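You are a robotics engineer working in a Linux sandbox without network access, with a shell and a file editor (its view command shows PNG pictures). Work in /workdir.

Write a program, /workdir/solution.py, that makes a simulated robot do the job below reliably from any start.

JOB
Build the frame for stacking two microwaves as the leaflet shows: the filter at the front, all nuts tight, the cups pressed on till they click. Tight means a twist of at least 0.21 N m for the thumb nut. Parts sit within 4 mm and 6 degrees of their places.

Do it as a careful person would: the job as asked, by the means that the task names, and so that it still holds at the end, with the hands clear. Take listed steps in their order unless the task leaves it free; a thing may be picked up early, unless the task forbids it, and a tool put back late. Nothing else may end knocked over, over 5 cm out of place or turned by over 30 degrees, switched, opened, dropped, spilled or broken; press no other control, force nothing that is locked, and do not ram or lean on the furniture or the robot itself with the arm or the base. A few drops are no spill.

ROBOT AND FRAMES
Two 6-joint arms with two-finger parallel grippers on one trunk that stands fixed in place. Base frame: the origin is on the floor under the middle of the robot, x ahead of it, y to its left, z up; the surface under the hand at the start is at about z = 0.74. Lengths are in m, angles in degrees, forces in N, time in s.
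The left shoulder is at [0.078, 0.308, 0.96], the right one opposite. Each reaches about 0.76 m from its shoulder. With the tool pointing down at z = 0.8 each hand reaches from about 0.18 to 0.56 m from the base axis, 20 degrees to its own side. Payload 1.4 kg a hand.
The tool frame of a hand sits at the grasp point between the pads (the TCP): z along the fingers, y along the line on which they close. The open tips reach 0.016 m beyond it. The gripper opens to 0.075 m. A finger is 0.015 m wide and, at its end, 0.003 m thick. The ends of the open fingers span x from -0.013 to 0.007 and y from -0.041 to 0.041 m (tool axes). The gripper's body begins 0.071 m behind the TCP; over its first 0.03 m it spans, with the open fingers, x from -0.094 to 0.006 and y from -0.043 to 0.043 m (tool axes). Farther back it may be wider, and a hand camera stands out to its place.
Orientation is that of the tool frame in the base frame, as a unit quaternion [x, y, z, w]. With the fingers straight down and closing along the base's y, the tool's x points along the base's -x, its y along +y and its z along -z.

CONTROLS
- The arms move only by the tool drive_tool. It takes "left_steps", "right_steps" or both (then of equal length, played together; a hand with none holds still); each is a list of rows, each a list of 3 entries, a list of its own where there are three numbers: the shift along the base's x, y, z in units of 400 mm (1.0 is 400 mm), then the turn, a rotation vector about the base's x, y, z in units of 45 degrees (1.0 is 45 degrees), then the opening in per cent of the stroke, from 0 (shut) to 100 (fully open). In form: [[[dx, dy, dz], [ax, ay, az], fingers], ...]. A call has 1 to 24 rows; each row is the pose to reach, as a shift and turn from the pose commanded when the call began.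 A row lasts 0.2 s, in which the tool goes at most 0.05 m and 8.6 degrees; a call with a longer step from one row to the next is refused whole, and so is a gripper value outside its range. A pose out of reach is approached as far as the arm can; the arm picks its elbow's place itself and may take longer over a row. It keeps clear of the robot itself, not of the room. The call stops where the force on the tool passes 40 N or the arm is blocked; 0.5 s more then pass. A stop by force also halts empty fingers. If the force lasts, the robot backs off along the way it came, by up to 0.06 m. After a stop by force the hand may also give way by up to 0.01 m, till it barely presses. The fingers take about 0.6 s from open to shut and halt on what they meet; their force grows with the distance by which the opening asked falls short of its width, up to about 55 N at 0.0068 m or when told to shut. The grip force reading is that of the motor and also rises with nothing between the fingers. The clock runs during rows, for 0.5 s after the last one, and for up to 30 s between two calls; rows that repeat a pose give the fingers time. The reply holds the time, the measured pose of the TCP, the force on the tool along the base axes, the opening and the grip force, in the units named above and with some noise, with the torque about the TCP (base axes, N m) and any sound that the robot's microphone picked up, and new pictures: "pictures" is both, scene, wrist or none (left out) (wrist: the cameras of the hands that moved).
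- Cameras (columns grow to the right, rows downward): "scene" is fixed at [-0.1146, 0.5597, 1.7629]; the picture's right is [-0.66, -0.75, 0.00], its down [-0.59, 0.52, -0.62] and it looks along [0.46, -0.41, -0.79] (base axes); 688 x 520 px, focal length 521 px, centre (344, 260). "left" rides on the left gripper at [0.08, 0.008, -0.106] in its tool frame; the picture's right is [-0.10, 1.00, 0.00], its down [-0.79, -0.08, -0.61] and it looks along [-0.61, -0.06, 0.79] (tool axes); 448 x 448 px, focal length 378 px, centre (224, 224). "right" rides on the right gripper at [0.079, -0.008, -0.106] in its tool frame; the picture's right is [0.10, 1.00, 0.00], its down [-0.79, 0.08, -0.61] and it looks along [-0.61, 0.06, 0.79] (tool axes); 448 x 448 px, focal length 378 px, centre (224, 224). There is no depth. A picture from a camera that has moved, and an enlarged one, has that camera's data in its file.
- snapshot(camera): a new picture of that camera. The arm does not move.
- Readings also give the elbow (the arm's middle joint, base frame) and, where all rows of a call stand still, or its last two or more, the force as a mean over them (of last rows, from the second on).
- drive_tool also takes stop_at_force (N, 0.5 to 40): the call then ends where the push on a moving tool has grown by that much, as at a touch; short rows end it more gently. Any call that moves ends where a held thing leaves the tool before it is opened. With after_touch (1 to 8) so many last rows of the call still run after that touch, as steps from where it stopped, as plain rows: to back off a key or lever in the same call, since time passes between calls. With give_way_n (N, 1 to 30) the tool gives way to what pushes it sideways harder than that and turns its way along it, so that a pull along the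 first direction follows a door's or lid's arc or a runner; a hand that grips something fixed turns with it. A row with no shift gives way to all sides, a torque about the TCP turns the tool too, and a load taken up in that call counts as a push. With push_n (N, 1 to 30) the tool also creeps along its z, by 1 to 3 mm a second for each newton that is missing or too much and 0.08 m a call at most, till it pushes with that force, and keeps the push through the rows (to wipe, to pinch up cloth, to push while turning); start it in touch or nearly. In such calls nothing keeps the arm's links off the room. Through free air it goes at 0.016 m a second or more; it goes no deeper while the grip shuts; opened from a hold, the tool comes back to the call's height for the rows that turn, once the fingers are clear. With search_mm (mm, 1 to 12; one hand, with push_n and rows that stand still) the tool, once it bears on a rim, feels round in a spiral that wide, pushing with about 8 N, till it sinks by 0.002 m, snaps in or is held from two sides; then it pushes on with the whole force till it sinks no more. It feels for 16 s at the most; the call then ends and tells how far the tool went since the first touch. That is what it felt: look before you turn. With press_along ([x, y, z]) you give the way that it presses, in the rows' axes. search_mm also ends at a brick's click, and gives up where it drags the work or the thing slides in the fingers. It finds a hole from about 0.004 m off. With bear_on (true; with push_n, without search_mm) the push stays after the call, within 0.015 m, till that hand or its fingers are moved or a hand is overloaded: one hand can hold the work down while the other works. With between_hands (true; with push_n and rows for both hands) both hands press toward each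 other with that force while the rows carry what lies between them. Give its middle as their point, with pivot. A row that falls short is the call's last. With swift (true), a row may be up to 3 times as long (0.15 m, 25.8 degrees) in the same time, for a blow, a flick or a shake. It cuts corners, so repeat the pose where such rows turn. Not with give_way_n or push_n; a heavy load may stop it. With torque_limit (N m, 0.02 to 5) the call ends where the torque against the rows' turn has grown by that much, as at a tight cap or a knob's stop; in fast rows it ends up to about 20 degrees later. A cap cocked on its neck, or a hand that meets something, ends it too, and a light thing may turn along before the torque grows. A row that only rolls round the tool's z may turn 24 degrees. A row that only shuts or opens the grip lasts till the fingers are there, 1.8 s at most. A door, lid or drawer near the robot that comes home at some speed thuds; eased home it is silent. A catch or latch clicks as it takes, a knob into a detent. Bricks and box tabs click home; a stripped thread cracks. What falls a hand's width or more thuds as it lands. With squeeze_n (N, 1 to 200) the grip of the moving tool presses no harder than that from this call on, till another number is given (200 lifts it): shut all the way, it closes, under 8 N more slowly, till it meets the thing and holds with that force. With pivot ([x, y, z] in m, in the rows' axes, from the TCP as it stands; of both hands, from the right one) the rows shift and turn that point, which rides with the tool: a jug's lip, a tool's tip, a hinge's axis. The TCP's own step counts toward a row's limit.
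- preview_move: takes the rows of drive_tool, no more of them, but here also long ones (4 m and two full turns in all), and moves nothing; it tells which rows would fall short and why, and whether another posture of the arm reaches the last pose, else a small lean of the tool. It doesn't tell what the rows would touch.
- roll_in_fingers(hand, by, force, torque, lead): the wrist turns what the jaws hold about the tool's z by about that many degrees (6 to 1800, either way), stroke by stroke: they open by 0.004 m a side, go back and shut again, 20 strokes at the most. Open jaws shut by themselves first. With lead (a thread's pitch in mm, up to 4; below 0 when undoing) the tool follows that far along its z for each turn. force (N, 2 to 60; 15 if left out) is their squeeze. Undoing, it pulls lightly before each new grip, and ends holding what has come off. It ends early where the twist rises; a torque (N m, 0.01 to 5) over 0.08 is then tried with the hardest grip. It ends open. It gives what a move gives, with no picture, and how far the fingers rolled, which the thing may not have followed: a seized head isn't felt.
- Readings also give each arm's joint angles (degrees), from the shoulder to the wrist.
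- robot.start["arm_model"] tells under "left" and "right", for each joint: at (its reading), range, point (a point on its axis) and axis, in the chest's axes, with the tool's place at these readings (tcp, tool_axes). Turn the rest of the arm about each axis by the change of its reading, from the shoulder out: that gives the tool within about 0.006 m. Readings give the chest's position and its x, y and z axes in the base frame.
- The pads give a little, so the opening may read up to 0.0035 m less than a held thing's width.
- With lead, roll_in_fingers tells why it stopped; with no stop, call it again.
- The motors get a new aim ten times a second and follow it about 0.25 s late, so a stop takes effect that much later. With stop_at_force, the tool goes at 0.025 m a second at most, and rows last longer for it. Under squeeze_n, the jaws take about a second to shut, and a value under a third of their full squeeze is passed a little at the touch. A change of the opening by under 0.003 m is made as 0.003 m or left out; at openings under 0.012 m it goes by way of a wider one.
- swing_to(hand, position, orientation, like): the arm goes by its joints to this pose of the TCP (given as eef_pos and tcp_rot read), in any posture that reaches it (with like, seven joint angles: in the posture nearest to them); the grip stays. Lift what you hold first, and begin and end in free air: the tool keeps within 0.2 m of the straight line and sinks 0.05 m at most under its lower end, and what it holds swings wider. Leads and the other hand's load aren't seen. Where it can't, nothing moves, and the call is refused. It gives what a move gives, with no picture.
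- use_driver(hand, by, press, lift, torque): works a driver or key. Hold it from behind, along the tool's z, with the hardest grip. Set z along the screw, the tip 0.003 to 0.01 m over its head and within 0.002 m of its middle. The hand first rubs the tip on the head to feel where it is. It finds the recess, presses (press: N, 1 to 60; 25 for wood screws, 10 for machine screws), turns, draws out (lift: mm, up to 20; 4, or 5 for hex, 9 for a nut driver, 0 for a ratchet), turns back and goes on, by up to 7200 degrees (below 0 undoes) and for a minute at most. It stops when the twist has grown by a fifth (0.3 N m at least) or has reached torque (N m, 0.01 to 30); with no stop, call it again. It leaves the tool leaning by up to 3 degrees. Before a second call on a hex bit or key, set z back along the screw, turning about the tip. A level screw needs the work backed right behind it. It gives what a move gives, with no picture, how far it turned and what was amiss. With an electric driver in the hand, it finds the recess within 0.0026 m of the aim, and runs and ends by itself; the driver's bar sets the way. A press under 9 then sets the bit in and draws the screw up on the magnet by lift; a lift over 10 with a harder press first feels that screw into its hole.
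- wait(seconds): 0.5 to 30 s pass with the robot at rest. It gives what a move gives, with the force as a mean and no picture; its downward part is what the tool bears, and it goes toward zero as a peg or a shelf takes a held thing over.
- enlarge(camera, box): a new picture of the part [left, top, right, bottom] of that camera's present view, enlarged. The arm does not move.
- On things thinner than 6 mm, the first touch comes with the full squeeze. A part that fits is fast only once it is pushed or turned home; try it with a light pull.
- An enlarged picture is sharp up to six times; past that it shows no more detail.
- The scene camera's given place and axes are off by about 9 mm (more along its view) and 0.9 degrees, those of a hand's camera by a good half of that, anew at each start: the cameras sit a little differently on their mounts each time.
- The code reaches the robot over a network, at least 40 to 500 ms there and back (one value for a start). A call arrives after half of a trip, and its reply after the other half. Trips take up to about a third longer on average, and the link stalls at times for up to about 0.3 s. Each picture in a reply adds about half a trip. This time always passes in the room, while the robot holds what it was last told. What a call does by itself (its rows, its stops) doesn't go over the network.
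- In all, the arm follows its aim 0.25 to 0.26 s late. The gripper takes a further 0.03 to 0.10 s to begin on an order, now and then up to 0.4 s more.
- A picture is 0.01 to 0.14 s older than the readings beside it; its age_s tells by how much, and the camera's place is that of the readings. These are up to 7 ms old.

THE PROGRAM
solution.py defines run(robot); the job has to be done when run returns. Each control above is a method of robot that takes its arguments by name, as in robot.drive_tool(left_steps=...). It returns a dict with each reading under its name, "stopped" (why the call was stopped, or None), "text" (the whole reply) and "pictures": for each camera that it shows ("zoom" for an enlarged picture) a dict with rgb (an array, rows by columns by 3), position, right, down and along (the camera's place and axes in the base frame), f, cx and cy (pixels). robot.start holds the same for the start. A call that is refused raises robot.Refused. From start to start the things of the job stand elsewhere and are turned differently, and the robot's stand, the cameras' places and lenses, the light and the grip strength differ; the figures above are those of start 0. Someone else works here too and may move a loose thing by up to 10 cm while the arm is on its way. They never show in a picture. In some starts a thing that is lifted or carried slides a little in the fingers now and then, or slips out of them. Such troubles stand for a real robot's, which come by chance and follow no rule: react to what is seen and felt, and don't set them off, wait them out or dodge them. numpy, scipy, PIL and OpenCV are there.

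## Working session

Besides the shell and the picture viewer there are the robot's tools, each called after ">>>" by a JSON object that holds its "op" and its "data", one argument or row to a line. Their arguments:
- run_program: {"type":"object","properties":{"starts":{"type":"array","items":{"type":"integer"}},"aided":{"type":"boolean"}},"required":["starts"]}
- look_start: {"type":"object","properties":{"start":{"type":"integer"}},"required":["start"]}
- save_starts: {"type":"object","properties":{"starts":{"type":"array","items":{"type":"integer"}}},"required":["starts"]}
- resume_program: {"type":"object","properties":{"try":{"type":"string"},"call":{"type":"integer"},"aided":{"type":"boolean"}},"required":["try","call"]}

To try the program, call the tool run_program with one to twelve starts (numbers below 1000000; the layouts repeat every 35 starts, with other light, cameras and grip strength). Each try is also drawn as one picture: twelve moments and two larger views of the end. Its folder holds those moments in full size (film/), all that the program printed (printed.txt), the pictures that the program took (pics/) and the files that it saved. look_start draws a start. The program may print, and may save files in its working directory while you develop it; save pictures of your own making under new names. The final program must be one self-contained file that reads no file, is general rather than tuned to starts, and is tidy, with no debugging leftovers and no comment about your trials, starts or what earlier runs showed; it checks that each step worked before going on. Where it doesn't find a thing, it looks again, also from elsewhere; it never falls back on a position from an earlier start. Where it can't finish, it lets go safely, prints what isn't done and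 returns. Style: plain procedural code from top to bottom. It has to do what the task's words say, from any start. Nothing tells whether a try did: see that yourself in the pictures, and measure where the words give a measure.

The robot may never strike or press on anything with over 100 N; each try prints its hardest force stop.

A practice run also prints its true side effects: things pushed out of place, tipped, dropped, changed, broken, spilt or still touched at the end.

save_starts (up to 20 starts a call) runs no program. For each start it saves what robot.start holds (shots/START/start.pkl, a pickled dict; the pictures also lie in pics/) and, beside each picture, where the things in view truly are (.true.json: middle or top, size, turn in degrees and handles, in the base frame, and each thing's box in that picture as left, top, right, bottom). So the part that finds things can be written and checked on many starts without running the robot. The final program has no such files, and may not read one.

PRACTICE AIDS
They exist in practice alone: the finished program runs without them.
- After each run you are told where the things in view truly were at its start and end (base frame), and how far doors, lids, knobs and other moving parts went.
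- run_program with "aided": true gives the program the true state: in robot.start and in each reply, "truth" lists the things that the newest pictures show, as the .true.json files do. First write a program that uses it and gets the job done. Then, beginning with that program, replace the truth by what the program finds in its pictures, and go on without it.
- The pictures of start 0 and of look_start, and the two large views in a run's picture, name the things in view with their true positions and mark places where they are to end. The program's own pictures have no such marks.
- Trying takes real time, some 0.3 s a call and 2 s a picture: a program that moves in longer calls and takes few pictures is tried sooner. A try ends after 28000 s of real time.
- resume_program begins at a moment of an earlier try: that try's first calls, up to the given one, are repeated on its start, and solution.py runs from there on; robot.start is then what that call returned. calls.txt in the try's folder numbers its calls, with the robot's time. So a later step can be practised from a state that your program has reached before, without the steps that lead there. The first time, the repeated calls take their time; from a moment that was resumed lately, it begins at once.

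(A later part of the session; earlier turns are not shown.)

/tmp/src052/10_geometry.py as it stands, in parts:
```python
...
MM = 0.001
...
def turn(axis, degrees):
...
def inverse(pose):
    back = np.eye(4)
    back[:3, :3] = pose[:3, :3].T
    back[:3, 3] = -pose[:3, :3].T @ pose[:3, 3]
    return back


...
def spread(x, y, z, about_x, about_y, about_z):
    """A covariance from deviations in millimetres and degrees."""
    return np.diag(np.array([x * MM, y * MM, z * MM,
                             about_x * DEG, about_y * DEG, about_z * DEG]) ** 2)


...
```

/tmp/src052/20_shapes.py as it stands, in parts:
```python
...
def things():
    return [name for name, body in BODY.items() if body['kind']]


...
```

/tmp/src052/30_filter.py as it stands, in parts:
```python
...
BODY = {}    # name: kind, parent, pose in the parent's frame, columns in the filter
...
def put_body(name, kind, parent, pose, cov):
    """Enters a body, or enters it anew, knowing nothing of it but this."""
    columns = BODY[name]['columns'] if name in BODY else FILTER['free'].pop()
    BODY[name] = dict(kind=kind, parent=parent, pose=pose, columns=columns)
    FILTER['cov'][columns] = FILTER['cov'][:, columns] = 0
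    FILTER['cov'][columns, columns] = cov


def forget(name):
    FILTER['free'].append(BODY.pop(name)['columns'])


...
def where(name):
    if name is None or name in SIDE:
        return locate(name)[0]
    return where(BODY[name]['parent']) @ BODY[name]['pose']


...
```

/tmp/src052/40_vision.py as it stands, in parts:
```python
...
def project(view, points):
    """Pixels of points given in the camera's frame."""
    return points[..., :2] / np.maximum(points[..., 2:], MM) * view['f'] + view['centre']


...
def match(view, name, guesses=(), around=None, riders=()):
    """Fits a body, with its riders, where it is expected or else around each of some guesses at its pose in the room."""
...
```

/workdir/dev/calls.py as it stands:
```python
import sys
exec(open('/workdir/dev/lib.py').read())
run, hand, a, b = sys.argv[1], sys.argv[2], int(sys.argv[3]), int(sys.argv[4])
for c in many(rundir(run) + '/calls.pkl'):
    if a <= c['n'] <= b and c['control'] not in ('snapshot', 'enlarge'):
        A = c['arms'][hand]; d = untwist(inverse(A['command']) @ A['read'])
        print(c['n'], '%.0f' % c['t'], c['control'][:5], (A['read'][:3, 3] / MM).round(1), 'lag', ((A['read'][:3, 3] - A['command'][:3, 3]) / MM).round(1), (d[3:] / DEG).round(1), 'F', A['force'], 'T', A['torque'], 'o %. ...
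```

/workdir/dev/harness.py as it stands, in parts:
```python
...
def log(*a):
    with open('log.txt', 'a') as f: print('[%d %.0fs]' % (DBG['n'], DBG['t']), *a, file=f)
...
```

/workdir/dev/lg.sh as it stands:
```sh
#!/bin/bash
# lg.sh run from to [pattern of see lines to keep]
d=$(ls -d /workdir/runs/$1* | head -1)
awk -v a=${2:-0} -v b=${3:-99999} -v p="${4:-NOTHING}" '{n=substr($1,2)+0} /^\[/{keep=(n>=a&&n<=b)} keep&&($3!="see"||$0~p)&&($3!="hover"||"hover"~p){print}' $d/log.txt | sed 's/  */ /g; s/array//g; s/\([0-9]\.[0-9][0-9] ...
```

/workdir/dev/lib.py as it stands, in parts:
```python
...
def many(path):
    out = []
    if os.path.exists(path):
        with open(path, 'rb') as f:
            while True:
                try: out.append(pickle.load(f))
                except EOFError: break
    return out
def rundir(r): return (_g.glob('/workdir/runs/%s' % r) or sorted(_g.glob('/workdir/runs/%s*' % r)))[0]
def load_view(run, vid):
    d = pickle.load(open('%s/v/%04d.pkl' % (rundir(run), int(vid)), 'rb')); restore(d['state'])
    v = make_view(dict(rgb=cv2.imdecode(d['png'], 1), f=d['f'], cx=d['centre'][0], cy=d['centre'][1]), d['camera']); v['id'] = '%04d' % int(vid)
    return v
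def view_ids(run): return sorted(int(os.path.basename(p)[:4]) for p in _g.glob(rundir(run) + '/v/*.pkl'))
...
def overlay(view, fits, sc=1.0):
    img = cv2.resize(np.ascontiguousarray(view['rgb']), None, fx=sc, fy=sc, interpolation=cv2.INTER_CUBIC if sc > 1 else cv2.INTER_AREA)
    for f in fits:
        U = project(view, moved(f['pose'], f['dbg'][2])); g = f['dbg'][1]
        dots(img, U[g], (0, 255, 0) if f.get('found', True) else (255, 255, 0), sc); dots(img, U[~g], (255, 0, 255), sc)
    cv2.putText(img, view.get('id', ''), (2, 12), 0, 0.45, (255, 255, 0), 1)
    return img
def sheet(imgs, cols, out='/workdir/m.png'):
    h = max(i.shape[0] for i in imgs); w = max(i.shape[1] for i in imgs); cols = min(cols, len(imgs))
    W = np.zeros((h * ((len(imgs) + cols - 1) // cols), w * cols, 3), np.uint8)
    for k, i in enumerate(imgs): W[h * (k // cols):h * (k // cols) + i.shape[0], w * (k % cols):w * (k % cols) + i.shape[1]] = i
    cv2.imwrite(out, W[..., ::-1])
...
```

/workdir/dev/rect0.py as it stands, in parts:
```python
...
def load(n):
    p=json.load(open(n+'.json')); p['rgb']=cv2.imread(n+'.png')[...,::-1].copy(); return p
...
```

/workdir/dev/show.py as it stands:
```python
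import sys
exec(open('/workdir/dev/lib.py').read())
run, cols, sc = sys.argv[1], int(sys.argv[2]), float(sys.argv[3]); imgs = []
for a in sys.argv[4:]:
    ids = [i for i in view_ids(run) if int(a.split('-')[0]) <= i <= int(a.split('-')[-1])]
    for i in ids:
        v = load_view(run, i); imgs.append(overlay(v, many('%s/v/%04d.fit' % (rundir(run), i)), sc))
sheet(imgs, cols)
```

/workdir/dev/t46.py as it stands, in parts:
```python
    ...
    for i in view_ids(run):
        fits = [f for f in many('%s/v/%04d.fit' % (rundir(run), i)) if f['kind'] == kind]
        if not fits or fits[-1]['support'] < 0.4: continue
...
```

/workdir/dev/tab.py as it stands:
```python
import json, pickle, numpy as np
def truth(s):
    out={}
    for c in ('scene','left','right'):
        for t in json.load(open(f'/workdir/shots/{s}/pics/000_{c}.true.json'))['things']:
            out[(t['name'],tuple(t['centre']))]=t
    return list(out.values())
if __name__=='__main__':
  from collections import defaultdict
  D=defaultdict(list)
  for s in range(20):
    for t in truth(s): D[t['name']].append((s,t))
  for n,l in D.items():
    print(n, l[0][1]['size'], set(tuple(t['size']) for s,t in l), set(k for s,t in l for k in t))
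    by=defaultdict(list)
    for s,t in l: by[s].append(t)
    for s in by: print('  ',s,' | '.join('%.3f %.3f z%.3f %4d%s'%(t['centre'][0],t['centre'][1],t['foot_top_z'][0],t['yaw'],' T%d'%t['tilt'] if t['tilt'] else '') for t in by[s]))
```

View /workdir/m.png

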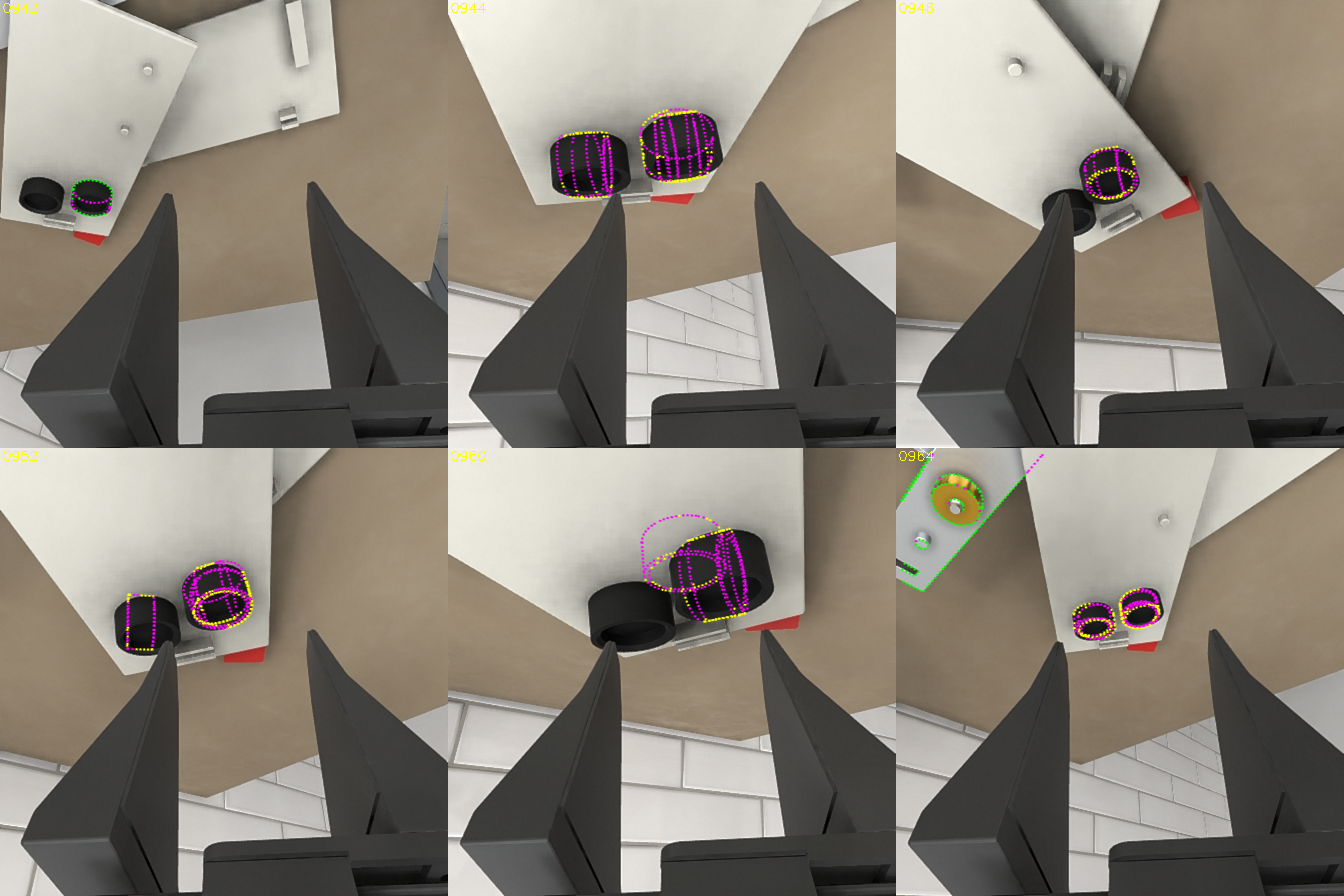

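```bash
cd /workdir; cat dev/tz.py; cat > dev/t57.py <<'EOF'
import sys
exec(open('/workdir/dev/lib.py').read())
# changes of the true places of the named things over a run
run = sys.argv[1]; known = []
for i in view_ids(run):
    d = pickle.load(open('%s/v/%04d.pkl' % (rundir(run), i), 'rb')); tr = d.get('truth') or []
    tr = tr['things'] if isinstance(tr, dict) else tr
    for t in tr:
        if t['name'] in sys.argv[2:]:
            c = np.array(t['centre'])
            if not any(n == t['name'] and np.linalg.norm(c - k) < 0.004 and abs(tl - t['tilt']) < 5 for n, k, tl in known):
                known.append((t['name'], c, t['tilt'])); print(i, t['name'], (c / MM).round(), 'yaw', t['yaw'], 'tilt', t['tilt'])
EOF
python3 dev/t57.py 052_start47 "parts board" "rail rest" "rear stop" "foot cup" | head -50
```

```text
import sys
exec(open('/workdir/dev/lib.py').read())
run = sys.argv[1]; last = {}
for i in view_ids(run):
    if not int(sys.argv[2]) <= i <= int(sys.argv[3]): continue
    d = pickle.load(open('%s/v/%04d.pkl' % (rundir(run), i), 'rb')); tr = d.get('truth') or []
    tr = tr['things'] if isinstance(tr, dict) else tr
    P = d['state']['BODY']['plate']['pose']; out = []
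    for t in tr:
        p = moved(inverse(P), t['centre'])
        if abs(p[0]) < .25 and abs(p[1]) < .27 and t['name'] != 'stacking plate' and (len(sys.argv) < 5 or any(k in t['name'] for k in sys.argv[4:])):
            key = (t['name'], int(np.round(p[0] / .13)), int(np.round(p[1] / .23))); val = (round(t['centre'][2] * 1000), t['tilt'])
            if last.get(key) != val: out.append('%s%s z%d t%d' % (key[0].split()[-2 if 'vent' in key[0] else -1][:4], key[1:], *val))
            last[key] = val
    if out: print(i, '; '.join(out))
5 rear stop [546. 557. 772.] yaw -27.0 tilt 0
5 rear stop [ 441. -526.  764.] yaw -141.0 tilt 0
5 foot cup [454. 628. 757.] yaw -89.0 tilt 0
564 rear stop [604. 583. 747.] yaw -85.0 tilt 90
564 foot cup [451. 626. 784.] yaw -88.0 tilt 12
566 rear stop [654. 577. 747.] yaw -48.0 tilt 90
566 foot cup [604. 497. 789.] yaw -46.0 tilt 12
748 foot cup [604. 501. 788.] yaw -46.0 tilt 12
1070 foot cup [602. 505. 788.] yaw -45.0 tilt 12
```

```bash
cd /workdir; bash dev/lg.sh 052_start47 552 580 nut | cut -c1-240 | head -40; python3 dev/t57.py 052_start47 "thumb nut" | head; python3 - <<'EOF'
exec(open('/workdir/dev/lib.py').read())
print([i for i in view_ids('052_start47') if 545 < i < 585])
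EOF
python3 dev/show.py 052_start47 3 1 552-572
```

```text
[554 1020s] FOLLOW left 150.0 0.88 n 608 sur 0.9 (0.64 0.16 -0.13 | 0.08 -0.02 -0.20)
[554 1020s] SEATED? rail 2 True [[-0.3, -0.5, -1.0], [-0.3, -0.8, -1.1]] 0.45
[555 1022s] CHECKPOINT 11 nut real 1635
[555 1022s] grasp nut 3 24 1.3 ('left', 'steep 22', 29, 'lean 0', ([ 1., 0., 15.]), ([-52., 51., 80., 47., 69., -82.]))
[558 1032s] FOLLOW left 150.0 0.95 n 278 sur 2.7 (-3.21 1.28 -0.82 | 0.41 -0.06 -0.33)
[558 1032s] see 0558 left nut 3 OK sup 0.92 n 79 sur 0.9 (2.00 1.41 2.12 | -1.02 0.77 4.93) new ['1.05', '0.97', '0.96'] share 1.00 seen 1.00 beside 0
[558 1032s] grasp nut 3 24 1.3 ('left', 'steep 22', 29, 'lean 0', ([ 1., 0., 15.]), ([-52., 50., 81., 45., 68., -80.]))
[562 1044s] closed nut 3 29.3 of 28.6 16.2 (2.08 -6.41 2.30 | 0.95 0.33 -0.53)
[563 1046s] lifted [ -7.19 -5.78 -22.21] [ -7.83 -9.86 -17.13] [-0.8 -2.6 -5.8]
[564 1047s] see 0564 left nut 3 OK sup 0.91 n 82 sur 1.3 (0.91 0.46 0.85 | -1.00 -2.66 -0.92) rank 0
[566 1051s] see 0566 left nut 3 OK sup 0.84 n 83 sur 1.8 (1.17 0.69 0.57 | 5.80 -7.77 0.24) rank 1
[568 1055s] see 0568 left nut 3 OK sup 0.84 n 83 sur 0.5 (0.41 0.28 0.16 | -0.00 -0.09 -0.25) rank 0
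[568 1055s] at [[-5.3, 0.6, 15.9]] [-1.8 -0.2 0.1]
[571 1063s] at [[1.7, 1.2, 6.5]] [2.7 0.6 0.4]
[576 1071s] see 0576 left nut 3 OK sup 0.91 n 94 sur 1.2 (0.44 1.03 0.44 | -0.01 -0.57 -3.36) 
[576 1071s] see 0576 left nut 3 OK sup 0.92 n 93 sur 0.6 (0.19 0.12 0.20 | -0.06 0.06 1.07) rank 0
[576 1071s] SEATED? nut 3 True [[0.2, 0.2, 1.3]] 2.38
[576 1071s] strokes 40 135.0
[579 1078s] see 0579 left nut 3 OK sup 0.78 n 101 sur 3.9 (-0.15 -0.77 0.68 | 0.32 -0.72 0.17) 
[579 1078s] see 0579 left nut 3 OK sup 0.82 n 98 sur 0.5 (0.07 0.18 0.23 | 0.00 -0.13 0.31) rank 0
[580 1084s] stroke 0 7.3 [-2.1 -0. -0.6] 29.3 14.5 0.03 [-5.3 -1.8 -1.3]
5 thumb nut [275. 635. 755.] yaw -165.0 tilt 0
5 thumb nut [374. 640. 755.] yaw 36.0 tilt 0
564 thumb nut [274. 628. 817.] yaw -163.0 tilt 12
564 thumb nut [366. 630. 800.] yaw 29.0 tilt 3
566 thumb nut [494. 370. 814.] yaw -122.0 tilt 12
566 thumb nut [609. 323. 859.] yaw 62.0 tilt 9
568 thumb nut [605. 326. 834.] yaw 62.0 tilt 1
576 thumb nut [612. 326. 819.] yaw 61.0 tilt 0
601 thumb nut [612. 326. 814.] yaw 161.0 tilt 0
692 thumb nut [492. 369. 872.] yaw -111.0 tilt 12
[548, 550, 554, 558, 564, 566, 568, 576, 579]
```

View /workdir/m.png

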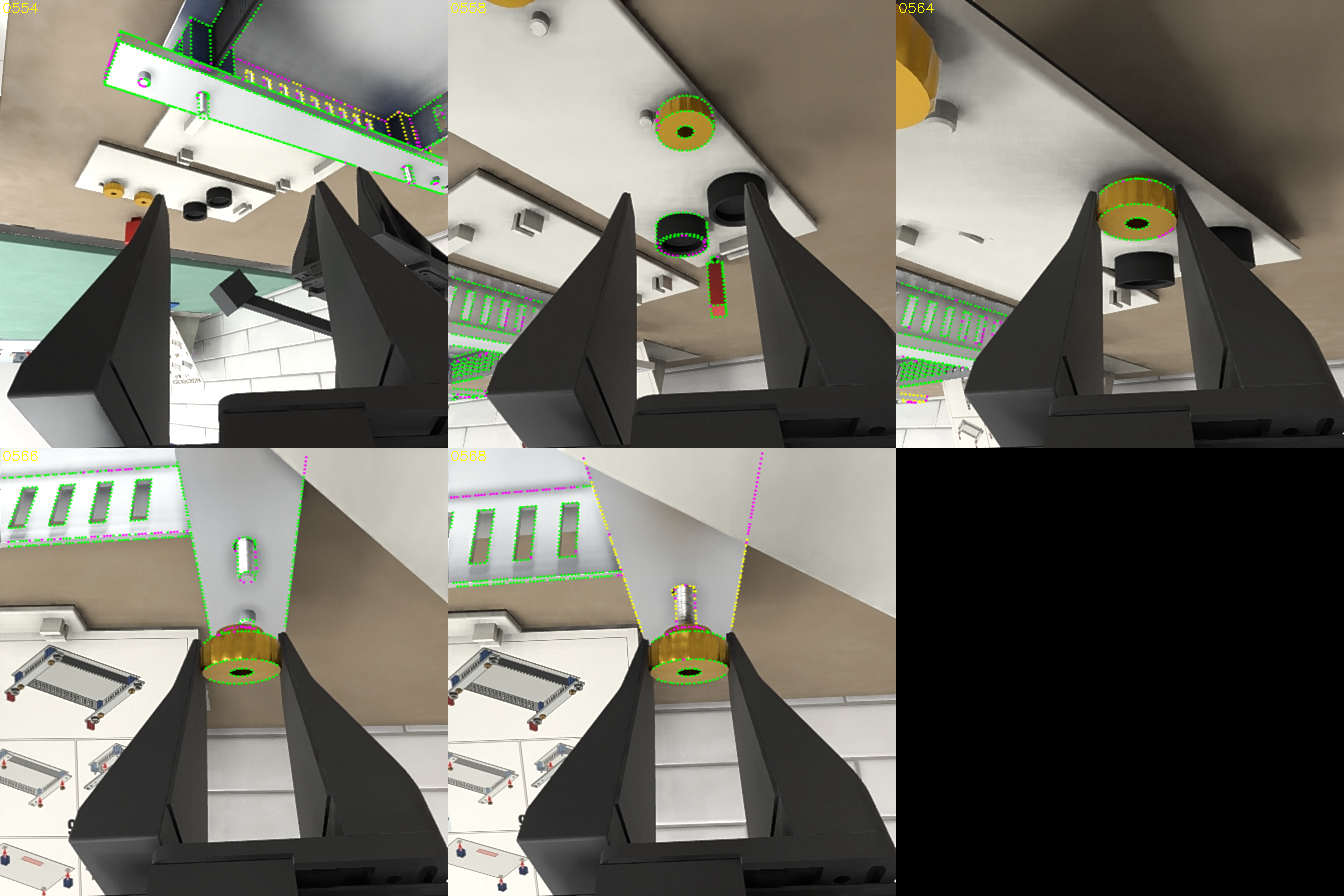

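```bash
cd /workdir; cat > dev/t58.py <<'EOF'
import re, glob, numpy as np, collections
S = collections.defaultdict(list)
for f in sorted(glob.glob('/workdir/runs/0[45]*/log.txt')):
    L = open(f).read().splitlines()
    for i, l in enumerate(L):
        m = re.match(r'\[(\d+) .*closed (.*) \d (\S+) of (\S+) \S+ \((\S+) (\S+) (\S+) \|', l)
        if m:
            nxt = [x for x in L[i + 1:i + 4] if 'lifted' in x]
            if nxt:
                v = [float(x) for x in re.findall(r'-?\d+\.\d*', nxt[0].split('lifted')[1])]
                S[m[2]].append((f.split('/')[3], int(m[1]), float(m[5]), float(m[6]), float(m[7]), v[2], v[5], v[8]))
for k, v in S.items():
    a = np.array([x[2:] for x in v]); print(k, len(v), 'cols: dx dy dz lag miss force')
    for p in (1, 5, 50, 95, 99): print('   ', p, np.percentile(a, p, axis=0).round(1))
    if k in ('nut', 'cup', 'stop', 'pillar'):
        for x in v:
            if abs(x[3]) > 3.5 or x[6] < -9: print('      ', x)
EOF
python3 dev/t58.py
```

```text
nut 107 cols: dx dy dz lag miss force
    1 [ -3.8  -4.   -1.6 -13.   -8.1  -3.6]
    5 [ -2.6  -1.4  -0.5 -11.7  -5.8  -2.8]
    50 [ 0.3  0.1  1.5 -7.5 -2.8 -1.8]
    95 [ 2.3  1.7  2.9 -4.6  0.7 -1.1]
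    99 [ 2.8  2.   3.7 -3.   1.8 -0.7]
       ('046_start36', 716, 0.85, -4.17, 0.37, -4.6464, -0.0181, -1.6)
       ('052_start47', 562, 2.08, -6.41, 2.3, -22.2151, -17.1302, -5.8)
pillar 218 cols: dx dy dz lag miss force
    1 [ -4.1  -2.2  -1.6 -22.1 -24.7  -3.3]
    5 [ -3.5  -1.5  -1.3 -17.9 -14.7  -3. ]
    50 [-0.7  0.   0.6 -7.9 -2.7 -1.9]
    95 [ 2.2  1.7  2.8  1.7  0.2 -0.6]
    99 [2.8 2.2 3.9 3.7 2.2 0. ]
       ('041_start37', 113, 1.8, 0.29, 2.61, -7.2118, -11.4072, -0.4)
       ('041_start37', 137, 0.83, 1.97, 2.14, -11.1479, -13.4767, -1.1)
       ('041_start37', 159, -0.5, 1.55, 3.51, -13.2594, -9.9542, -1.2)
       ('041_start39', 143, -0.64, 0.63, -0.56, 2.4545, -25.498, -1.4)
       ('046_start37', 178, 0.62, -0.91, 2.83, -7.2751, -11.3839, -1.1)
       ('046_start37', 199, -2.41, 0.53, -0.99, -16.4929, -14.3757, -0.8)
       ('046_start39', 148, -2.08, 0.71, -1.15, -4.3644, -16.3939, -2.1)
       ('047_start37', 107, 1.74, -0.1, 2.49, -10.1483, -14.1582, -1.3)
       ('047_start37', 128, -2.89, 0.76, -0.07, -14.9295, -12.9778, -1.8)
       ('047_start39', 149, -1.59, 0.24, -1.26, -3.9181, -16.1591, -1.6)
       ('047_start41', 145, -1.11, -1.05, 0.03, 2.7128, -12.3396, -2.5)
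       ('048_start35', 80, -0.74, 0.72, -0.69, -3.324, -16.9365, -1.1)
       ('048_start35', 154, -3.38, 1.01, -0.39, -0.6466, -14.5746, -1.6)
       ('048_start37', 139, 0.44, 1.95, 0.31, -13.7373, -14.4839, -1.5)
       ('048_start39', 147, -2.57, -0.17, -0.9, -4.8656, -16.8316, -1.7)
       ('050_start41', 127, -0.93, -1.46, -0.47, -4.1419, -18.5123, -1.6)
       ('050_start47', 129, -1.6, 0.44, -1.31, -27.211, -25.4497, -1.2)
       ('050_start47', 174, 0.33, -0.93, 3.32, -5.263, -24.5113, 0.6)
       ('050_start50', 146, -3.04, -0.2, -0.99, 1.6709, -11.1613, -1.0)
       ('052_start35', 80, -0.18, 1.41, -0.74, -1.7098, -15.6149, -1.8)
       ('052_start35', 153, -1.25, 0.99, -0.9, 1.7547, -12.334, -2.9)
       ('052_start37', 127, -3.06, 0.89, -0.08, -11.5524, -9.5318, -0.6)
       ('052_start47', 202, -0.9, 0.58, -1.17, -3.8396, -18.1319, 0.3)
       ('052_start50', 124, -4.62, -0.8, -1.51, 1.2408, -24.742, -1.2)
stop 80 cols: dx dy dz lag miss force
    1 [ -3.6  -2.5  -1.9 -20.6  -7.7  -2.9]
    5 [ -3.4  -2.1  -0.9 -17.2  -6.6  -2.5]
    50 [ -1.7  -0.4   0.4 -11.1  -3.   -1.6]
    95 [ 1.4  1.3  2.6 -3.7  0.3 -0.6]
    99 [ 4.   2.2  3.7  0.9  1.9 -0.2]
       ('052_start43', 902, -0.9, -1.04, 0.9, -21.1423, -9.6712, -1.5)
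long vent 66 cols: dx dy dz lag miss force
    1 [ -7.4  -6.   -5.6 -50.6 -15.2  -4.9]
    5 [ -5.   -4.6  -4.8 -47.8 -11.3  -4.3]
    50 [  2.8  -1.1  -1.9 -29.6   3.3  -3.3]
    95 [  6.    2.9   1.4 -11.5  12.9  -1.6]
    99 [ 7.3  3.4  2.8 -5.8 16.2 -1.3]
short vent 85 cols: dx dy dz lag miss force
    1 [ -2.8  -1.6  -1.9 -23.  -24.8  -8. ]
    5 [ -1.6  -0.9  -1.1 -14.2  -6.9  -3.3]
    50 [  0.5  -0.1   0.6 -10.5  -3.   -2.4]
    95 [ 2.3  0.9  2.9 -6.6 -0.2 -1.1]
    99 [ 3.2  2.   3.1 -3.7  0.7 -0.9]
filter 38 cols: dx dy dz lag miss force
    1 [ -4.2  -9.9  -4.8 -22.7 -19.  -12.5]
    5 [ -2.8  -5.   -3.3 -11.   -6.1  -3.3]
    50 [ 0.2 -0.4  0.8 -8.  -2.3 -2.1]
    95 [ 1.8  6.2  2.1 -5.1  5.9 -1.1]
    99 [ 2.   8.   2.2 -4.4 18.5 -0.5]
rail 80 cols: dx dy dz lag miss force
    1 [ -2.2  -1.5  -1.7 -40.5  -9.6  -9.9]
    5 [ -1.9  -1.3  -1.5 -28.5  -8.7  -7.4]
    50 [  0.8  -0.1   0.7 -19.9  -4.8  -6.3]
    95 [  1.9   0.7   2.  -14.8   4.3  -5.5]
    99 [  2.2   1.    2.4 -14.1   7.2  -5.3]
cup 91 cols: dx dy dz lag miss force
    1 [ -4.3  -2.1  -1.5 -14.5  -9.   -2.5]
    5 [ -4.1  -1.3  -0.9 -12.9  -7.4  -2.4]
    50 [-1.7  0.1  0.9 -9.6 -2.2 -1.6]
    95 [ 1.9  1.3  3.4 -6.5  1.1 -0.8]
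    99 [ 2.6  2.3  4.3 -5.8  1.7 -0.2]
       ('052_start50', 865, 1.28, 0.96, 4.92, -13.8839, -10.3214, -1.8)
```

```bash
cd /workdir; python3 dev/t57.py 052_start49 "thumb nut" | tail -12; python3 dev/calls.py 052_start49 right 652 665 | cut -c1-200; python3 dev/show.py 052_start49 4 0.9 638 642 650 652 654 662 664
```

```text
5 thumb nut [302. 643. 755.] yaw -95.0 tilt 0
5 thumb nut [367. 637. 755.] yaw -95.0 tilt 0
428 thumb nut [367. 638. 814.] yaw -95.0 tilt 0
430 thumb nut [571. 337. 858.] yaw -173.0 tilt 1
432 thumb nut [566. 339. 837.] yaw -173.0 tilt 1
442 thumb nut [568. 338. 819.] yaw -173.0 tilt 0
468 thumb nut [568. 338. 814.] yaw 135.0 tilt 0
501 thumb nut [303. 643. 816.] yaw -95.0 tilt 0
503 thumb nut [307. 342. 859.] yaw -91.0 tilt 1
505 thumb nut [307. 342. 840.] yaw -92.0 tilt 1
515 thumb nut [308. 346. 819.] yaw -92.0 tilt 0
540 thumb nut [308. 347. 813.] yaw 57.0 tilt 0
652 1549 drive [ 292.9 -116.9  863.8] lag [-1.7  0.1 -7.4] [ 0.3 -0.8  0.1] F [ 1.2  0.8 -1.8] T [-0.01, -0.03, -0.03] o 29.4 15.9
653 1552 drive [ 296.6 -121.2  847. ] lag [  2.   -4.2 -24.2] [ 0.3  0.6 -1. ] F [-4.  -0.1 -0.2] T [0.06, -0.02, -0.02] o 29.4 15.6
654 1553 drive [ 296.1 -122.   846.4] lag [-0.6 -0.9 -2.5] [ 0.1 -0.6 -0. ] F [-0.4 -0.4  0.5] T [0.03, 0.03, -0.01] o 29.4 15.9
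655 1556 drive [ 300.  -120.5  848.8] lag [ 3.3  0.6 -0.1] [-0.6 -0.8 -0.4] F [-0.7  0.4 -1.2] T [0.03, 0.01, 0.05] o 29.4 15.8
656 1559 drive [ 299.6 -119.7  846.4] lag [ 0.9  0.3 -1.2] [-0.3 -0.4 -0.1] F [-1.8  0.2  1.5] T [-0.01, -0.03, 0.03] o 29.4 16.3
657 1561 drive [ 300.2 -120.4  846.4] lag [ 2.2 -0.8  3.7] [-0.5 -0.5 -0.2] F [ 0.  -0.5  1.8] T [-0.08, -0.03, 0.04] o 29.4 16.1
658 1564 drive [ 299.3 -119.5  846.5] lag [1.5 0.3 5.2] [-0.7 -0.5 -0.3] F [ 0.1 -0.6  2.7] T [-0.05, -0.03, 0.0] o 29.4 15.9
659 1566 drive [ 294.2 -121.   832.7] lag [-2.9 -1.4 -7.3] [0.4 0.1 0.2] F [ 1.  -0.9  1.5] T [-0.03, 0.03, 0.05] o 17.5 0.6
660 1567 swing [ 293.7 -121.3  832.9] lag [-0.5 -0.3  0.2] [0.1 0.  0. ] F [-2.2  0.   0.5] T [0.08, -0.06, 0.0] o 17.1 16.0
661 1571 drive [ 283.3 -126.6  949. ] lag [-10.9  -5.6 116.3] [ 29.9 -16.4 -86.1] F [ 0.5  1.2 -1.9] T [0.0, -0.02, -0.03] o 15.0 16.0
662 1572 drive [ 283.3 -126.6  949. ] lag [ 2.   1.2 -4. ] [-0.4  0.2  0.4] F [ 1.2  1.3 -1.7] T [0.05, -0.03, -0.01] o 15.0 15.8
663 1576 drive [319.7 -62.8 831.4] lag [  38.4   65.  -121.6] [ 12.1 -31.2   3.8] F [ 2.   1.2 -0.1] T [0.03, 0.06, 0.08] o 42.0 0.0
664 1577 drive [319.4 -63.2 831.1] lag [-2.4  0.3 -3.9] [-0.1  0.5 -0.4] F [ 2.   1.3 -0.5] T [0.01, 0.04, 0.01] o 42.0 0.1
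665 1579 drive [314.3 -97.  931.8] lag [ -7.5 -33.5  96.8] [-12.7  24.9  -3.2] F [-0.8 -1.1  0. ] T [0.01, -0.04, -0.02] o 42.0 0.0
```

View /workdir/m.png

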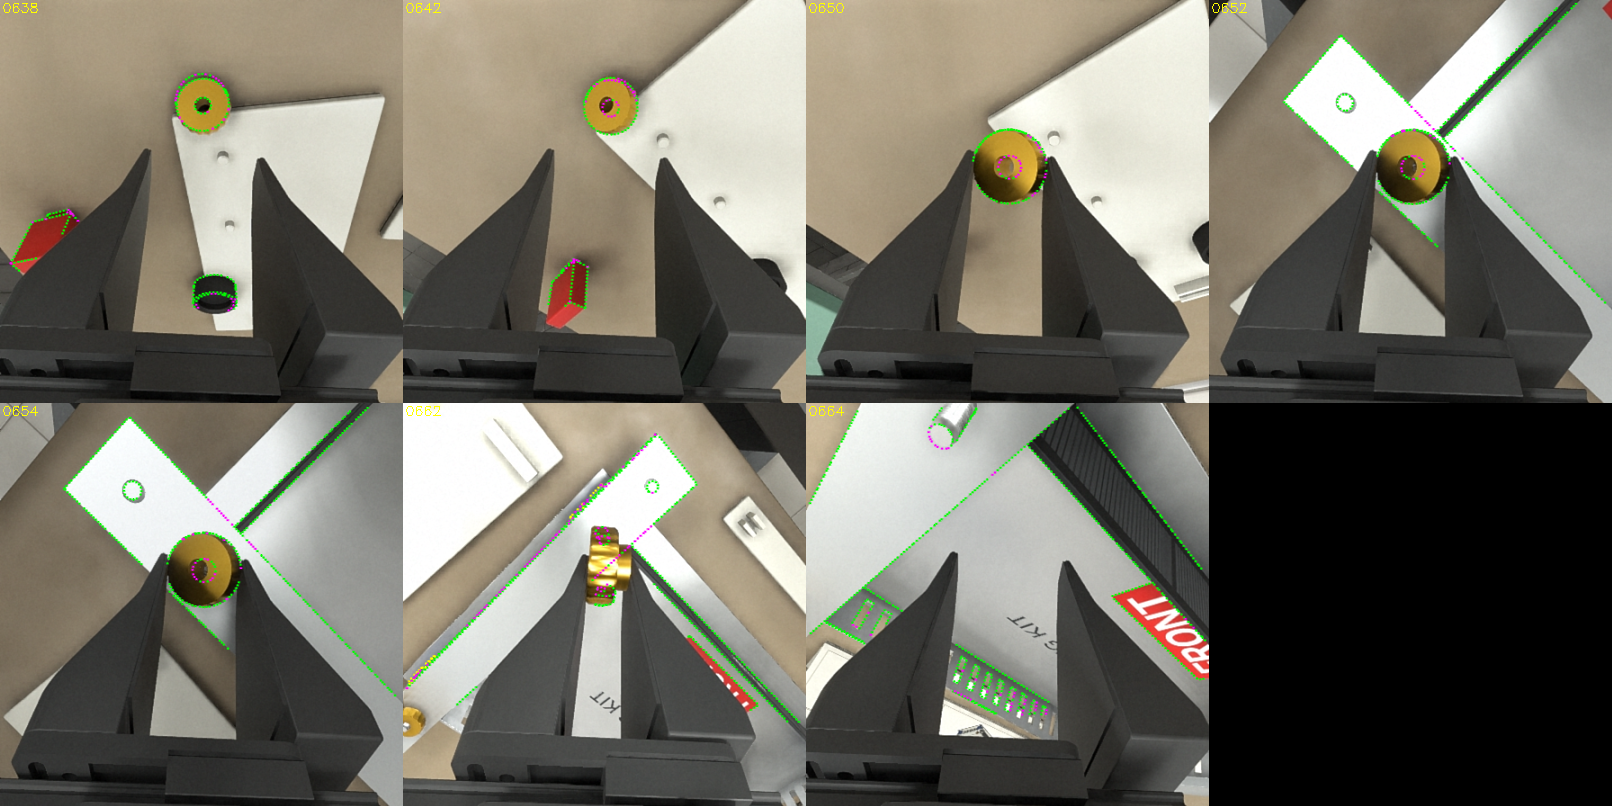

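```bash
cd /workdir; sed -n 56,271p src/40_vision.py
```

```text
def stand_out(kind, eye, points, tangents, groups):
    """Which edge points can be made out: not a vent's slots at a grazing angle, and of the black filter only its outline."""
    if kind == 'filter':
        faces_seen = np.sum((eye * np.sign(points) > np.abs(points)) & (np.abs(tangents) < 0.5), axis=1)
        return (faces_seen == 1) & (np.abs(tangents[:, 1]) < 0.5)
    return kind not in PANELS or (groups < 12) | (abs(eye[1]) > 0.27 * np.linalg.norm(eye - points, axis=1))


def own_samples(view, name, pose, spacing=4):
    """Visible points on a body's edges, with tangents and edge numbers; pose is in the camera's frame."""
    form, squash = SHAPE[BODY[name]['kind']], squashing(name)
    pose = pose @ squash
    eye = np.linalg.inv(pose)[:3, 3]
    points, tangents, groups = [form['points']], [form['tangents']], [form['groups']]
    for number, (x, y, low, high, radius) in enumerate(form['rounds']):
        distance = math.hypot(eye[0] - x, eye[1] - y)
        heights = np.arange(low + 0.5 * MM, high, 0.7 * MM)
        for side in (0, 1) if distance > radius * 1.2 else ():
            angle = math.atan2(eye[1] - y, eye[0] - x) + (2 * side - 1) * math.acos(radius / distance)
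            points.append(block([x + radius * math.cos(angle)], [y + radius * math.sin(angle)], heights))
            tangents.append(np.tile((0, 0, 1.0), (len(heights), 1)))
            groups.append(np.full(len(heights), 500 + 2 * number + side))
    points, tangents, groups = np.vstack(points), np.vstack(tangents), np.concatenate(groups)
    keep = np.flatnonzero(in_picture(view, moved(pose, points)) & stand_out(BODY[name]['kind'], eye, points, tangents, groups))
    if len(keep) > 1:
        steps = np.linalg.norm(np.diff(project(view, moved(pose, points[keep])), axis=0), axis=1)
        walked = np.cumsum(np.where(np.diff(keep) == 1, np.minimum(steps, spacing), 0))
        keep = keep[1:][np.diff(walked // spacing, prepend=0) > 0]
    keep = keep[~hidden(eye, points[keep], [placed(planes, np.eye(4), -0.3 * MM) for planes in form['solids']])]
    keep = keep[in_sight(view, moved(where(view['camera']) @ pose, points[keep]), name)]
    return moved(squash, points[keep]), moved(squash, tangents[keep]), groups[keep]


def edge_samples(view, names, pose):
    """The samples of some bodies that move as one, in the frame of the first."""
    samples = []
    for number, name in enumerate(names):
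        own = inverse(where(names[0])) @ where(name)
        points, tangents, groups = own_samples(view, name, pose @ own)
        samples.append((moved(own, points), tangents @ own[:3, :3].T, groups + 1000 * number))
    return [np.concatenate(column) for column in zip(*samples)]


def edge_geometry(view, pose, points, tangents):
    """Pixels, their edge normals, and how the pixels move along those with the body's twist and scale."""
    seen = moved(pose, points)
    pixels = project(view, seen)
    along = project(view, moved(pose, points + tangents * 1e-4)) - pixels
    normals = np.c_[along[:, 1], -along[:, 0]] / (np.linalg.norm(along, axis=1, keepdims=True) + 1e-12)
    rate = np.c_[normals, -np.sum(normals * seen[:, :2], axis=1) / seen[:, 2]] * view['f'] / seen[:, 2:]
    rate = rate @ pose[:3, :3]
    return pixels, normals, np.c_[rate, np.cross(points, rate), np.sum(rate * points, axis=1)]


def nearest_edges(view, pixels, normals, reach):
    """How far along each normal the picture's edge lies, and how strong it is."""
    offsets = np.arange(-reach - 3, reach + 4)
    along = np.c_[-normals[:, 1], normals[:, 0]]
    grid = (pixels[:, None, None] - 0.5 + normals[:, None, None] * offsets[:, None]
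            + along[:, None, None] * np.array([-1.5, -0.5, 0.5, 1.5])[:, None, None])
    grid = grid.reshape(len(pixels), -1, 2).astype(np.float32)
    strips = cv2.remap(view['light'], grid, None, cv2.INTER_LINEAR, borderMode=cv2.BORDER_REPLICATE)
    strips = strips.reshape(len(pixels), 4, len(offsets), 3).mean(axis=1)
    slopes = np.linalg.norm(gaussian_filter1d(strips, 0.8, axis=1, order=1), axis=2)
    before, middle, after = slopes[:, 2:-4], slopes[:, 3:-3], slopes[:, 4:-2]
    peaks = middle * (middle >= before) * (middle >= after) * 112 / strips[:, 3:-3, 0] ** 0.583
    best = np.argmax(peaks / (peaks + 4) * np.exp(-0.5 * (offsets[3:-3] / (0.7 * reach)) ** 2), axis=1)
    a, b, c = (values[np.arange(len(best)), best] for values in (before, middle, after))
    fine = np.clip(0.5 * (a - c) / np.minimum(a - 2 * b + c, -1e-6), -0.6, 0.6)
    return best - reach + fine, peaks[np.arange(len(best)), best]


def edge_map(view):
    """For twelve directions of the normal and each pixel, the nearest edge pixel of that direction."""
    if 'edges' not in view:
        smooth = cv2.GaussianBlur(view['tones'], (0, 0), 1.0)
        dx, dy = cv2.Sobel(smooth, cv2.CV_32F, 1, 0), cv2.Sobel(smooth, cv2.CV_32F, 0, 1)
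        edges = cv2.Canny(dx.astype(np.int16), dy.astype(np.int16), 12, 22, L2gradient=True) > 0
        angle = np.arctan2(2 * (dx * dy).sum(axis=2), (dx * dx - dy * dy).sum(axis=2)) / 2 / math.pi * 12
        maps = []
        for direction in range(12):
            own = edges & (np.abs((angle - direction + 6) % 12 - 6) < 1.1)
            labels = cv2.distanceTransformWithLabels(np.uint8(~own), cv2.DIST_L2, 3, labelType=cv2.DIST_LABEL_PIXEL)[1]
            maps.append(np.float32(np.vstack([(-999, -999), np.argwhere(own)[:, ::-1] + 0.5]))[labels])
        view.update(edges=np.array(maps), contours=np.uint8(edges))
    return view['edges']


def search_edges(view, names, pose, cov):
    """A few good poses within a covariance of this one: many random starts are drawn to the nearest edges."""
    points, tangents, groups = edge_samples(view, names, pose)
    if len(points) < 12:
        return []
    pick = np.argsort(RANDOM.random(len(points)) * np.sqrt(np.bincount(groups)[groups]))[:120]
    points = points[pick]
    _, normals, rates = edge_geometry(view, pose, points, tangents[pick])
    rates = rates[:, :6]
    width = math.sqrt(np.trace(rates.T @ rates @ cov) / len(points))
    if width < 0.7:
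        return []
    direction = np.round(np.arctan2(normals[:, 1], normals[:, 0]) / math.pi * 12).astype(int) % 12
    outer = (rates[:, :, None] * rates[:, None, :]).reshape(-1, 36)
    prior = np.linalg.inv(cov)
    count = int(np.clip(60 * width, 80, 1200))
    twists = RANDOM.normal(size=(count, 6)) @ np.linalg.cholesky(cov).T * 1.2
    scales = 2 * max(width / 2, 1) ** RANDOM.random((count, 1))
    for step in range(13):
        turned = pose[:3, :3] @ Rotation.from_rotvec(twists[:, 3:]).as_matrix()
        seen = points @ turned.transpose(0, 2, 1) + moved(pose, twists[:, :3])[:, None]
        pixels = project(view, seen)
        column, row = np.moveaxis(np.clip(pixels, 0, view['size'] - 1).astype(int), 2, 0)
        gaps = edge_map(view)[direction, row, column] - pixels
        squares = np.sum(gaps ** 2, axis=2)
        scores = np.mean(1 / (1 + squares / (2.5 if step > 7 else 6)), axis=1)
        order = np.argsort(0.003 * np.sum((twists @ prior) * twists, axis=1) - scores)
        if step == 12:
            break
        weights = 0.3 / scales ** 2 / (1 + squares / scales ** 2) ** 2
        normal = (weights @ outer).reshape(-1, 6, 6) + 2 * prior
        gradient = (weights * np.sum(gaps * normals, axis=2)) @ rates - twists @ prior * (step > 3)
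        twists = twists + np.linalg.solve(normal, gradient[:, :, None])[:, :, 0]
        scales = np.maximum(scales * 0.7, 1.5)
        if step in (3, 5, 7):
            twists, scales = twists[order[:len(order) // 3 + 8]], scales[order[:len(order) // 3 + 8]]
    best = []
    for six in twists[order]:
        if all(np.abs(rates @ (six - other)).max() > 2.5 for other in best):
            best.append(six)
    return [pose @ twist(six) for six in best[:3]]


def fit_edges(view, names, pose, expected, cov):
    """Refines a pose in the camera's frame; gives it with the picture's information and its support."""
    prior = np.linalg.inv(cov)
    size = SHAPE[BODY[names[0]]['kind']]['size']
    points, tangents, groups = edge_samples(view, names, pose)
    if len(points) < 12:
        return None
    member = groups[:, None] == np.unique(groups)
    unsure = np.where(np.unique(groups) >= 500, 0.4 * MM, 0.1 * MM)
    for reach, tolerance in ((4, 1.5), (3, 1.0), (2, 0.7)):
        pixels, normals, rates = edge_geometry(view, pose, points, tangents)
        gaps, strength = nearest_edges(view, pixels, normals, reach)
        bias = 0.2 ** 2 + (unsure * view['f'] / np.linalg.norm(moved(pose, points), axis=1).mean()) ** 2
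        offset = untwist(inverse(expected) @ pose)
        step = np.zeros(6)
        for _ in range(3):
            left = gaps - rates[:, :6] @ step
            weights = (strength > 1.2) / (0.25 ** 2 + (1.5 / (strength + 1e-3)) ** 2) / (1 + (left / tolerance) ** 2) ** 2
            table = np.c_[rates, gaps]
            shared = (member * weights[:, None]).T @ table
            normal = (table.T * weights) @ table - (shared.T / (1 / bias + weights @ member)) @ shared
            normal -= np.outer(normal[:, 6], normal[6]) / (normal[6, 6] + (size / (0.3 * MM)) ** 2)
            information, pull = normal[:6, :6], normal[:6, 7] + normal[:6, :6] @ offset
            step = np.linalg.solve(information + prior, pull) - offset
        pose = pose @ twist(step)
    left = gaps - rates[:, :6] @ step
    good = (strength > 1.5) & (np.abs(left) < 0.8 + member @ np.sqrt(bias))
    blur = np.linalg.inv(np.eye(6) + information @ spread(0.08, 0.08, 0.08, *[0.15 * MM / size / DEG] * 3))
    offset = offset + step
    shares = (member @ member.sum(axis=0)) ** (-0.5 * (BODY[names[0]]['kind'] == 'filter'))
    return dict(pose=pose, information=blur @ information, pull=blur @ (pull - information @ offset),
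                support=np.average(good, weights=shares), count=len(good),
                surprise=math.sqrt(offset @ prior @ offset),
                dbg=(pixels + normals * gaps[:, None], good, points, groups, left, strength, normals))  #dbg


def match(view, name, guesses=(), around=None, riders=()):
    """Fits a body, with its riders, where it is expected or else around each of some guesses at its pose in the room."""
    camera = where(view['camera'])
    expected = inverse(camera) @ where(name)
    cov = doubt(name, view['camera']) + spread(0.05, 0.05, 0.05, 0.02, 0.02, 0.02)
    starts = []
    for pose in [inverse(camera) @ guess for guess in guesses] or [expected]:
        starts += [pose] + search_edges(view, [name, *riders], pose, around if guesses else cov)
    fits = [fit_edges(view, [name, *riders], pose, expected, cov) for pose in starts]
    return max(filter(None, fits), key=lambda fit: fit['support'] - 0.002 * fit['surprise'] ** 2, default=None)


def sight(view, name, guesses=(), around=None, support=0.5):
    """Measures a body in a picture: True if it is found, False if not, None if it is out of view."""
    fit = match(view, name, guesses, around)
    found = fit and bool(fit['support'] >= support and fit['surprise'] < 6)
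    dbg_sight(view, name, fit, found)  #dbg
    if found:
        fuse(name, view['camera'], fit['pose'], fit['information'], fit['pull'])
    return found


def colour_mask(view, colour):
    """Where the picture shows a colour, with the holes in coloured things filled."""
    if colour not in view:
        red, green, blue = np.moveaxis(cv2.GaussianBlur(view['rgb'].astype(np.float32), (0, 0), 0.8) + 4, 2, 0)
        masks = dict(red=(red > 2.1 * green) & (red > 2.1 * blue) & (green < 1.35 * blue) & (red > 50),
                     blue=(blue > 1.45 * red) & (blue > 1.2 * green) & (blue > 24),
                     orange=(red > 0.97 * green) & (green > 1.44 * blue) & (red > 50),
                     black=np.maximum(red, np.maximum(green, blue)) < max(62, 0.48 * np.median(red[:len(red) // 3])))
        mask = cv2.morphologyEx(np.uint8(masks[colour]), cv2.MORPH_CLOSE, np.ones((5, 5), np.uint8))
        if colour == 'blue':
            mask |= cv2.morphologyEx(mask, cv2.MORPH_CLOSE, np.ones((21, 21), np.uint8)) & (blue + 8 > red)
        if colour != 'black':
            cv2.drawContours(mask, cv2.findContours(mask, cv2.RETR_EXTERNAL, cv2.CHAIN_APPROX_SIMPLE)[0], -1, 1, -1)
        view[colour] = np.float32(mask)
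    return view[colour]


def on_level(view, pixels, height):
    """The points of a level plane that some pixels show."""
    camera = where(view['camera'])
    pixels = np.atleast_2d(pixels)
    rays = np.c_[(pixels - view['centre']) / view['f'], np.ones(len(pixels))] @ camera[:3, :3].T
    return camera[:3, 3] + rays * (height - camera[2, 3]) / np.minimum(rays[:, 2:], -1e-3)
```

```bash
cd /workdir; cat > dev/t59.py <<'EOF'
import sys, time
exec(open('/workdir/dev/lib.py').read())
run = sys.argv[1]; imgs = []
for i in sys.argv[2:]:
    v = load_view(run, i); f = [f for f in many('%s/v/%04d.fit' % (rundir(run), int(i))) if f['kind'] == 'nut'][0]
    pose = where(v['camera']) @ f['pose']
    for n in things():
        if BODY[n]['kind'] == 'nut' and np.linalg.norm((where(n) - pose)[:3, 3]) < 0.02: forget(n)
    put_body('nut 9', 'nut', None, pose, spread(5, 5, 5, 25, 25, 8)); t0 = time.time()
    guesses = [pose @ turn(2, a) @ turn(0, 28) for a in range(0, 360, 45)]
    g = match(v, 'nut 9', guesses, spread(1, 1, 1, 5, 5, 1))
    P = where(v['camera']) @ g['pose']; hand = v['camera'].split()[0]
    print(i, '%.2f -> %.2f' % (f['support'], g['support']), pose[:3, 2].round(2), P[:3, 2].round(2), 'in tool', (inverse(where(hand)) @ P)[:3, 2].round(2), '%.1f s' % (time.time() - t0))
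    im = overlay(v, [g], 3); c = (project(v, g['pose'][:3, 3]) * 3).astype(int); imgs.append(im[max(0, c[1] - 170):c[1] + 170, max(0, c[0] - 170):c[0] + 170])
sheet(imgs, 3)
EOF
python3 dev/t59.py 052_start49 638 640 642 650 652 654
```

```text
638 0.78 -> 0.87 [-0.2   0.12  0.97] [-0.48  0.02  0.88] in tool [ 0.36 -0.09 -0.93] 0.4 s
640 0.69 -> 0.75 [-0.2   0.22  0.96] [-0.39  0.07  0.92] in tool [ 0.28 -0.12 -0.95] 0.3 s
642 0.67 -> 0.83 [-0.22  0.12  0.97] [-0.3   0.28  0.91] in tool [ 0.38 -0.03 -0.92] 0.3 sTraceback (most recent call last):
  File "/workdir/dev/t59.py", line 11, in <module>
    g = match(v, 'nut 9', guesses, spread(1, 1, 1, 5, 5, 1))
  File "<string>", line 800, in match
  File "<string>", line 434, in where
  File "<string>", line 433, in where
  File "<string>", line 420, in locate
  File "<string>", line 396, in error_terms
  File "<string>", line 391, in weight_of
KeyError: 'nut 1'
```

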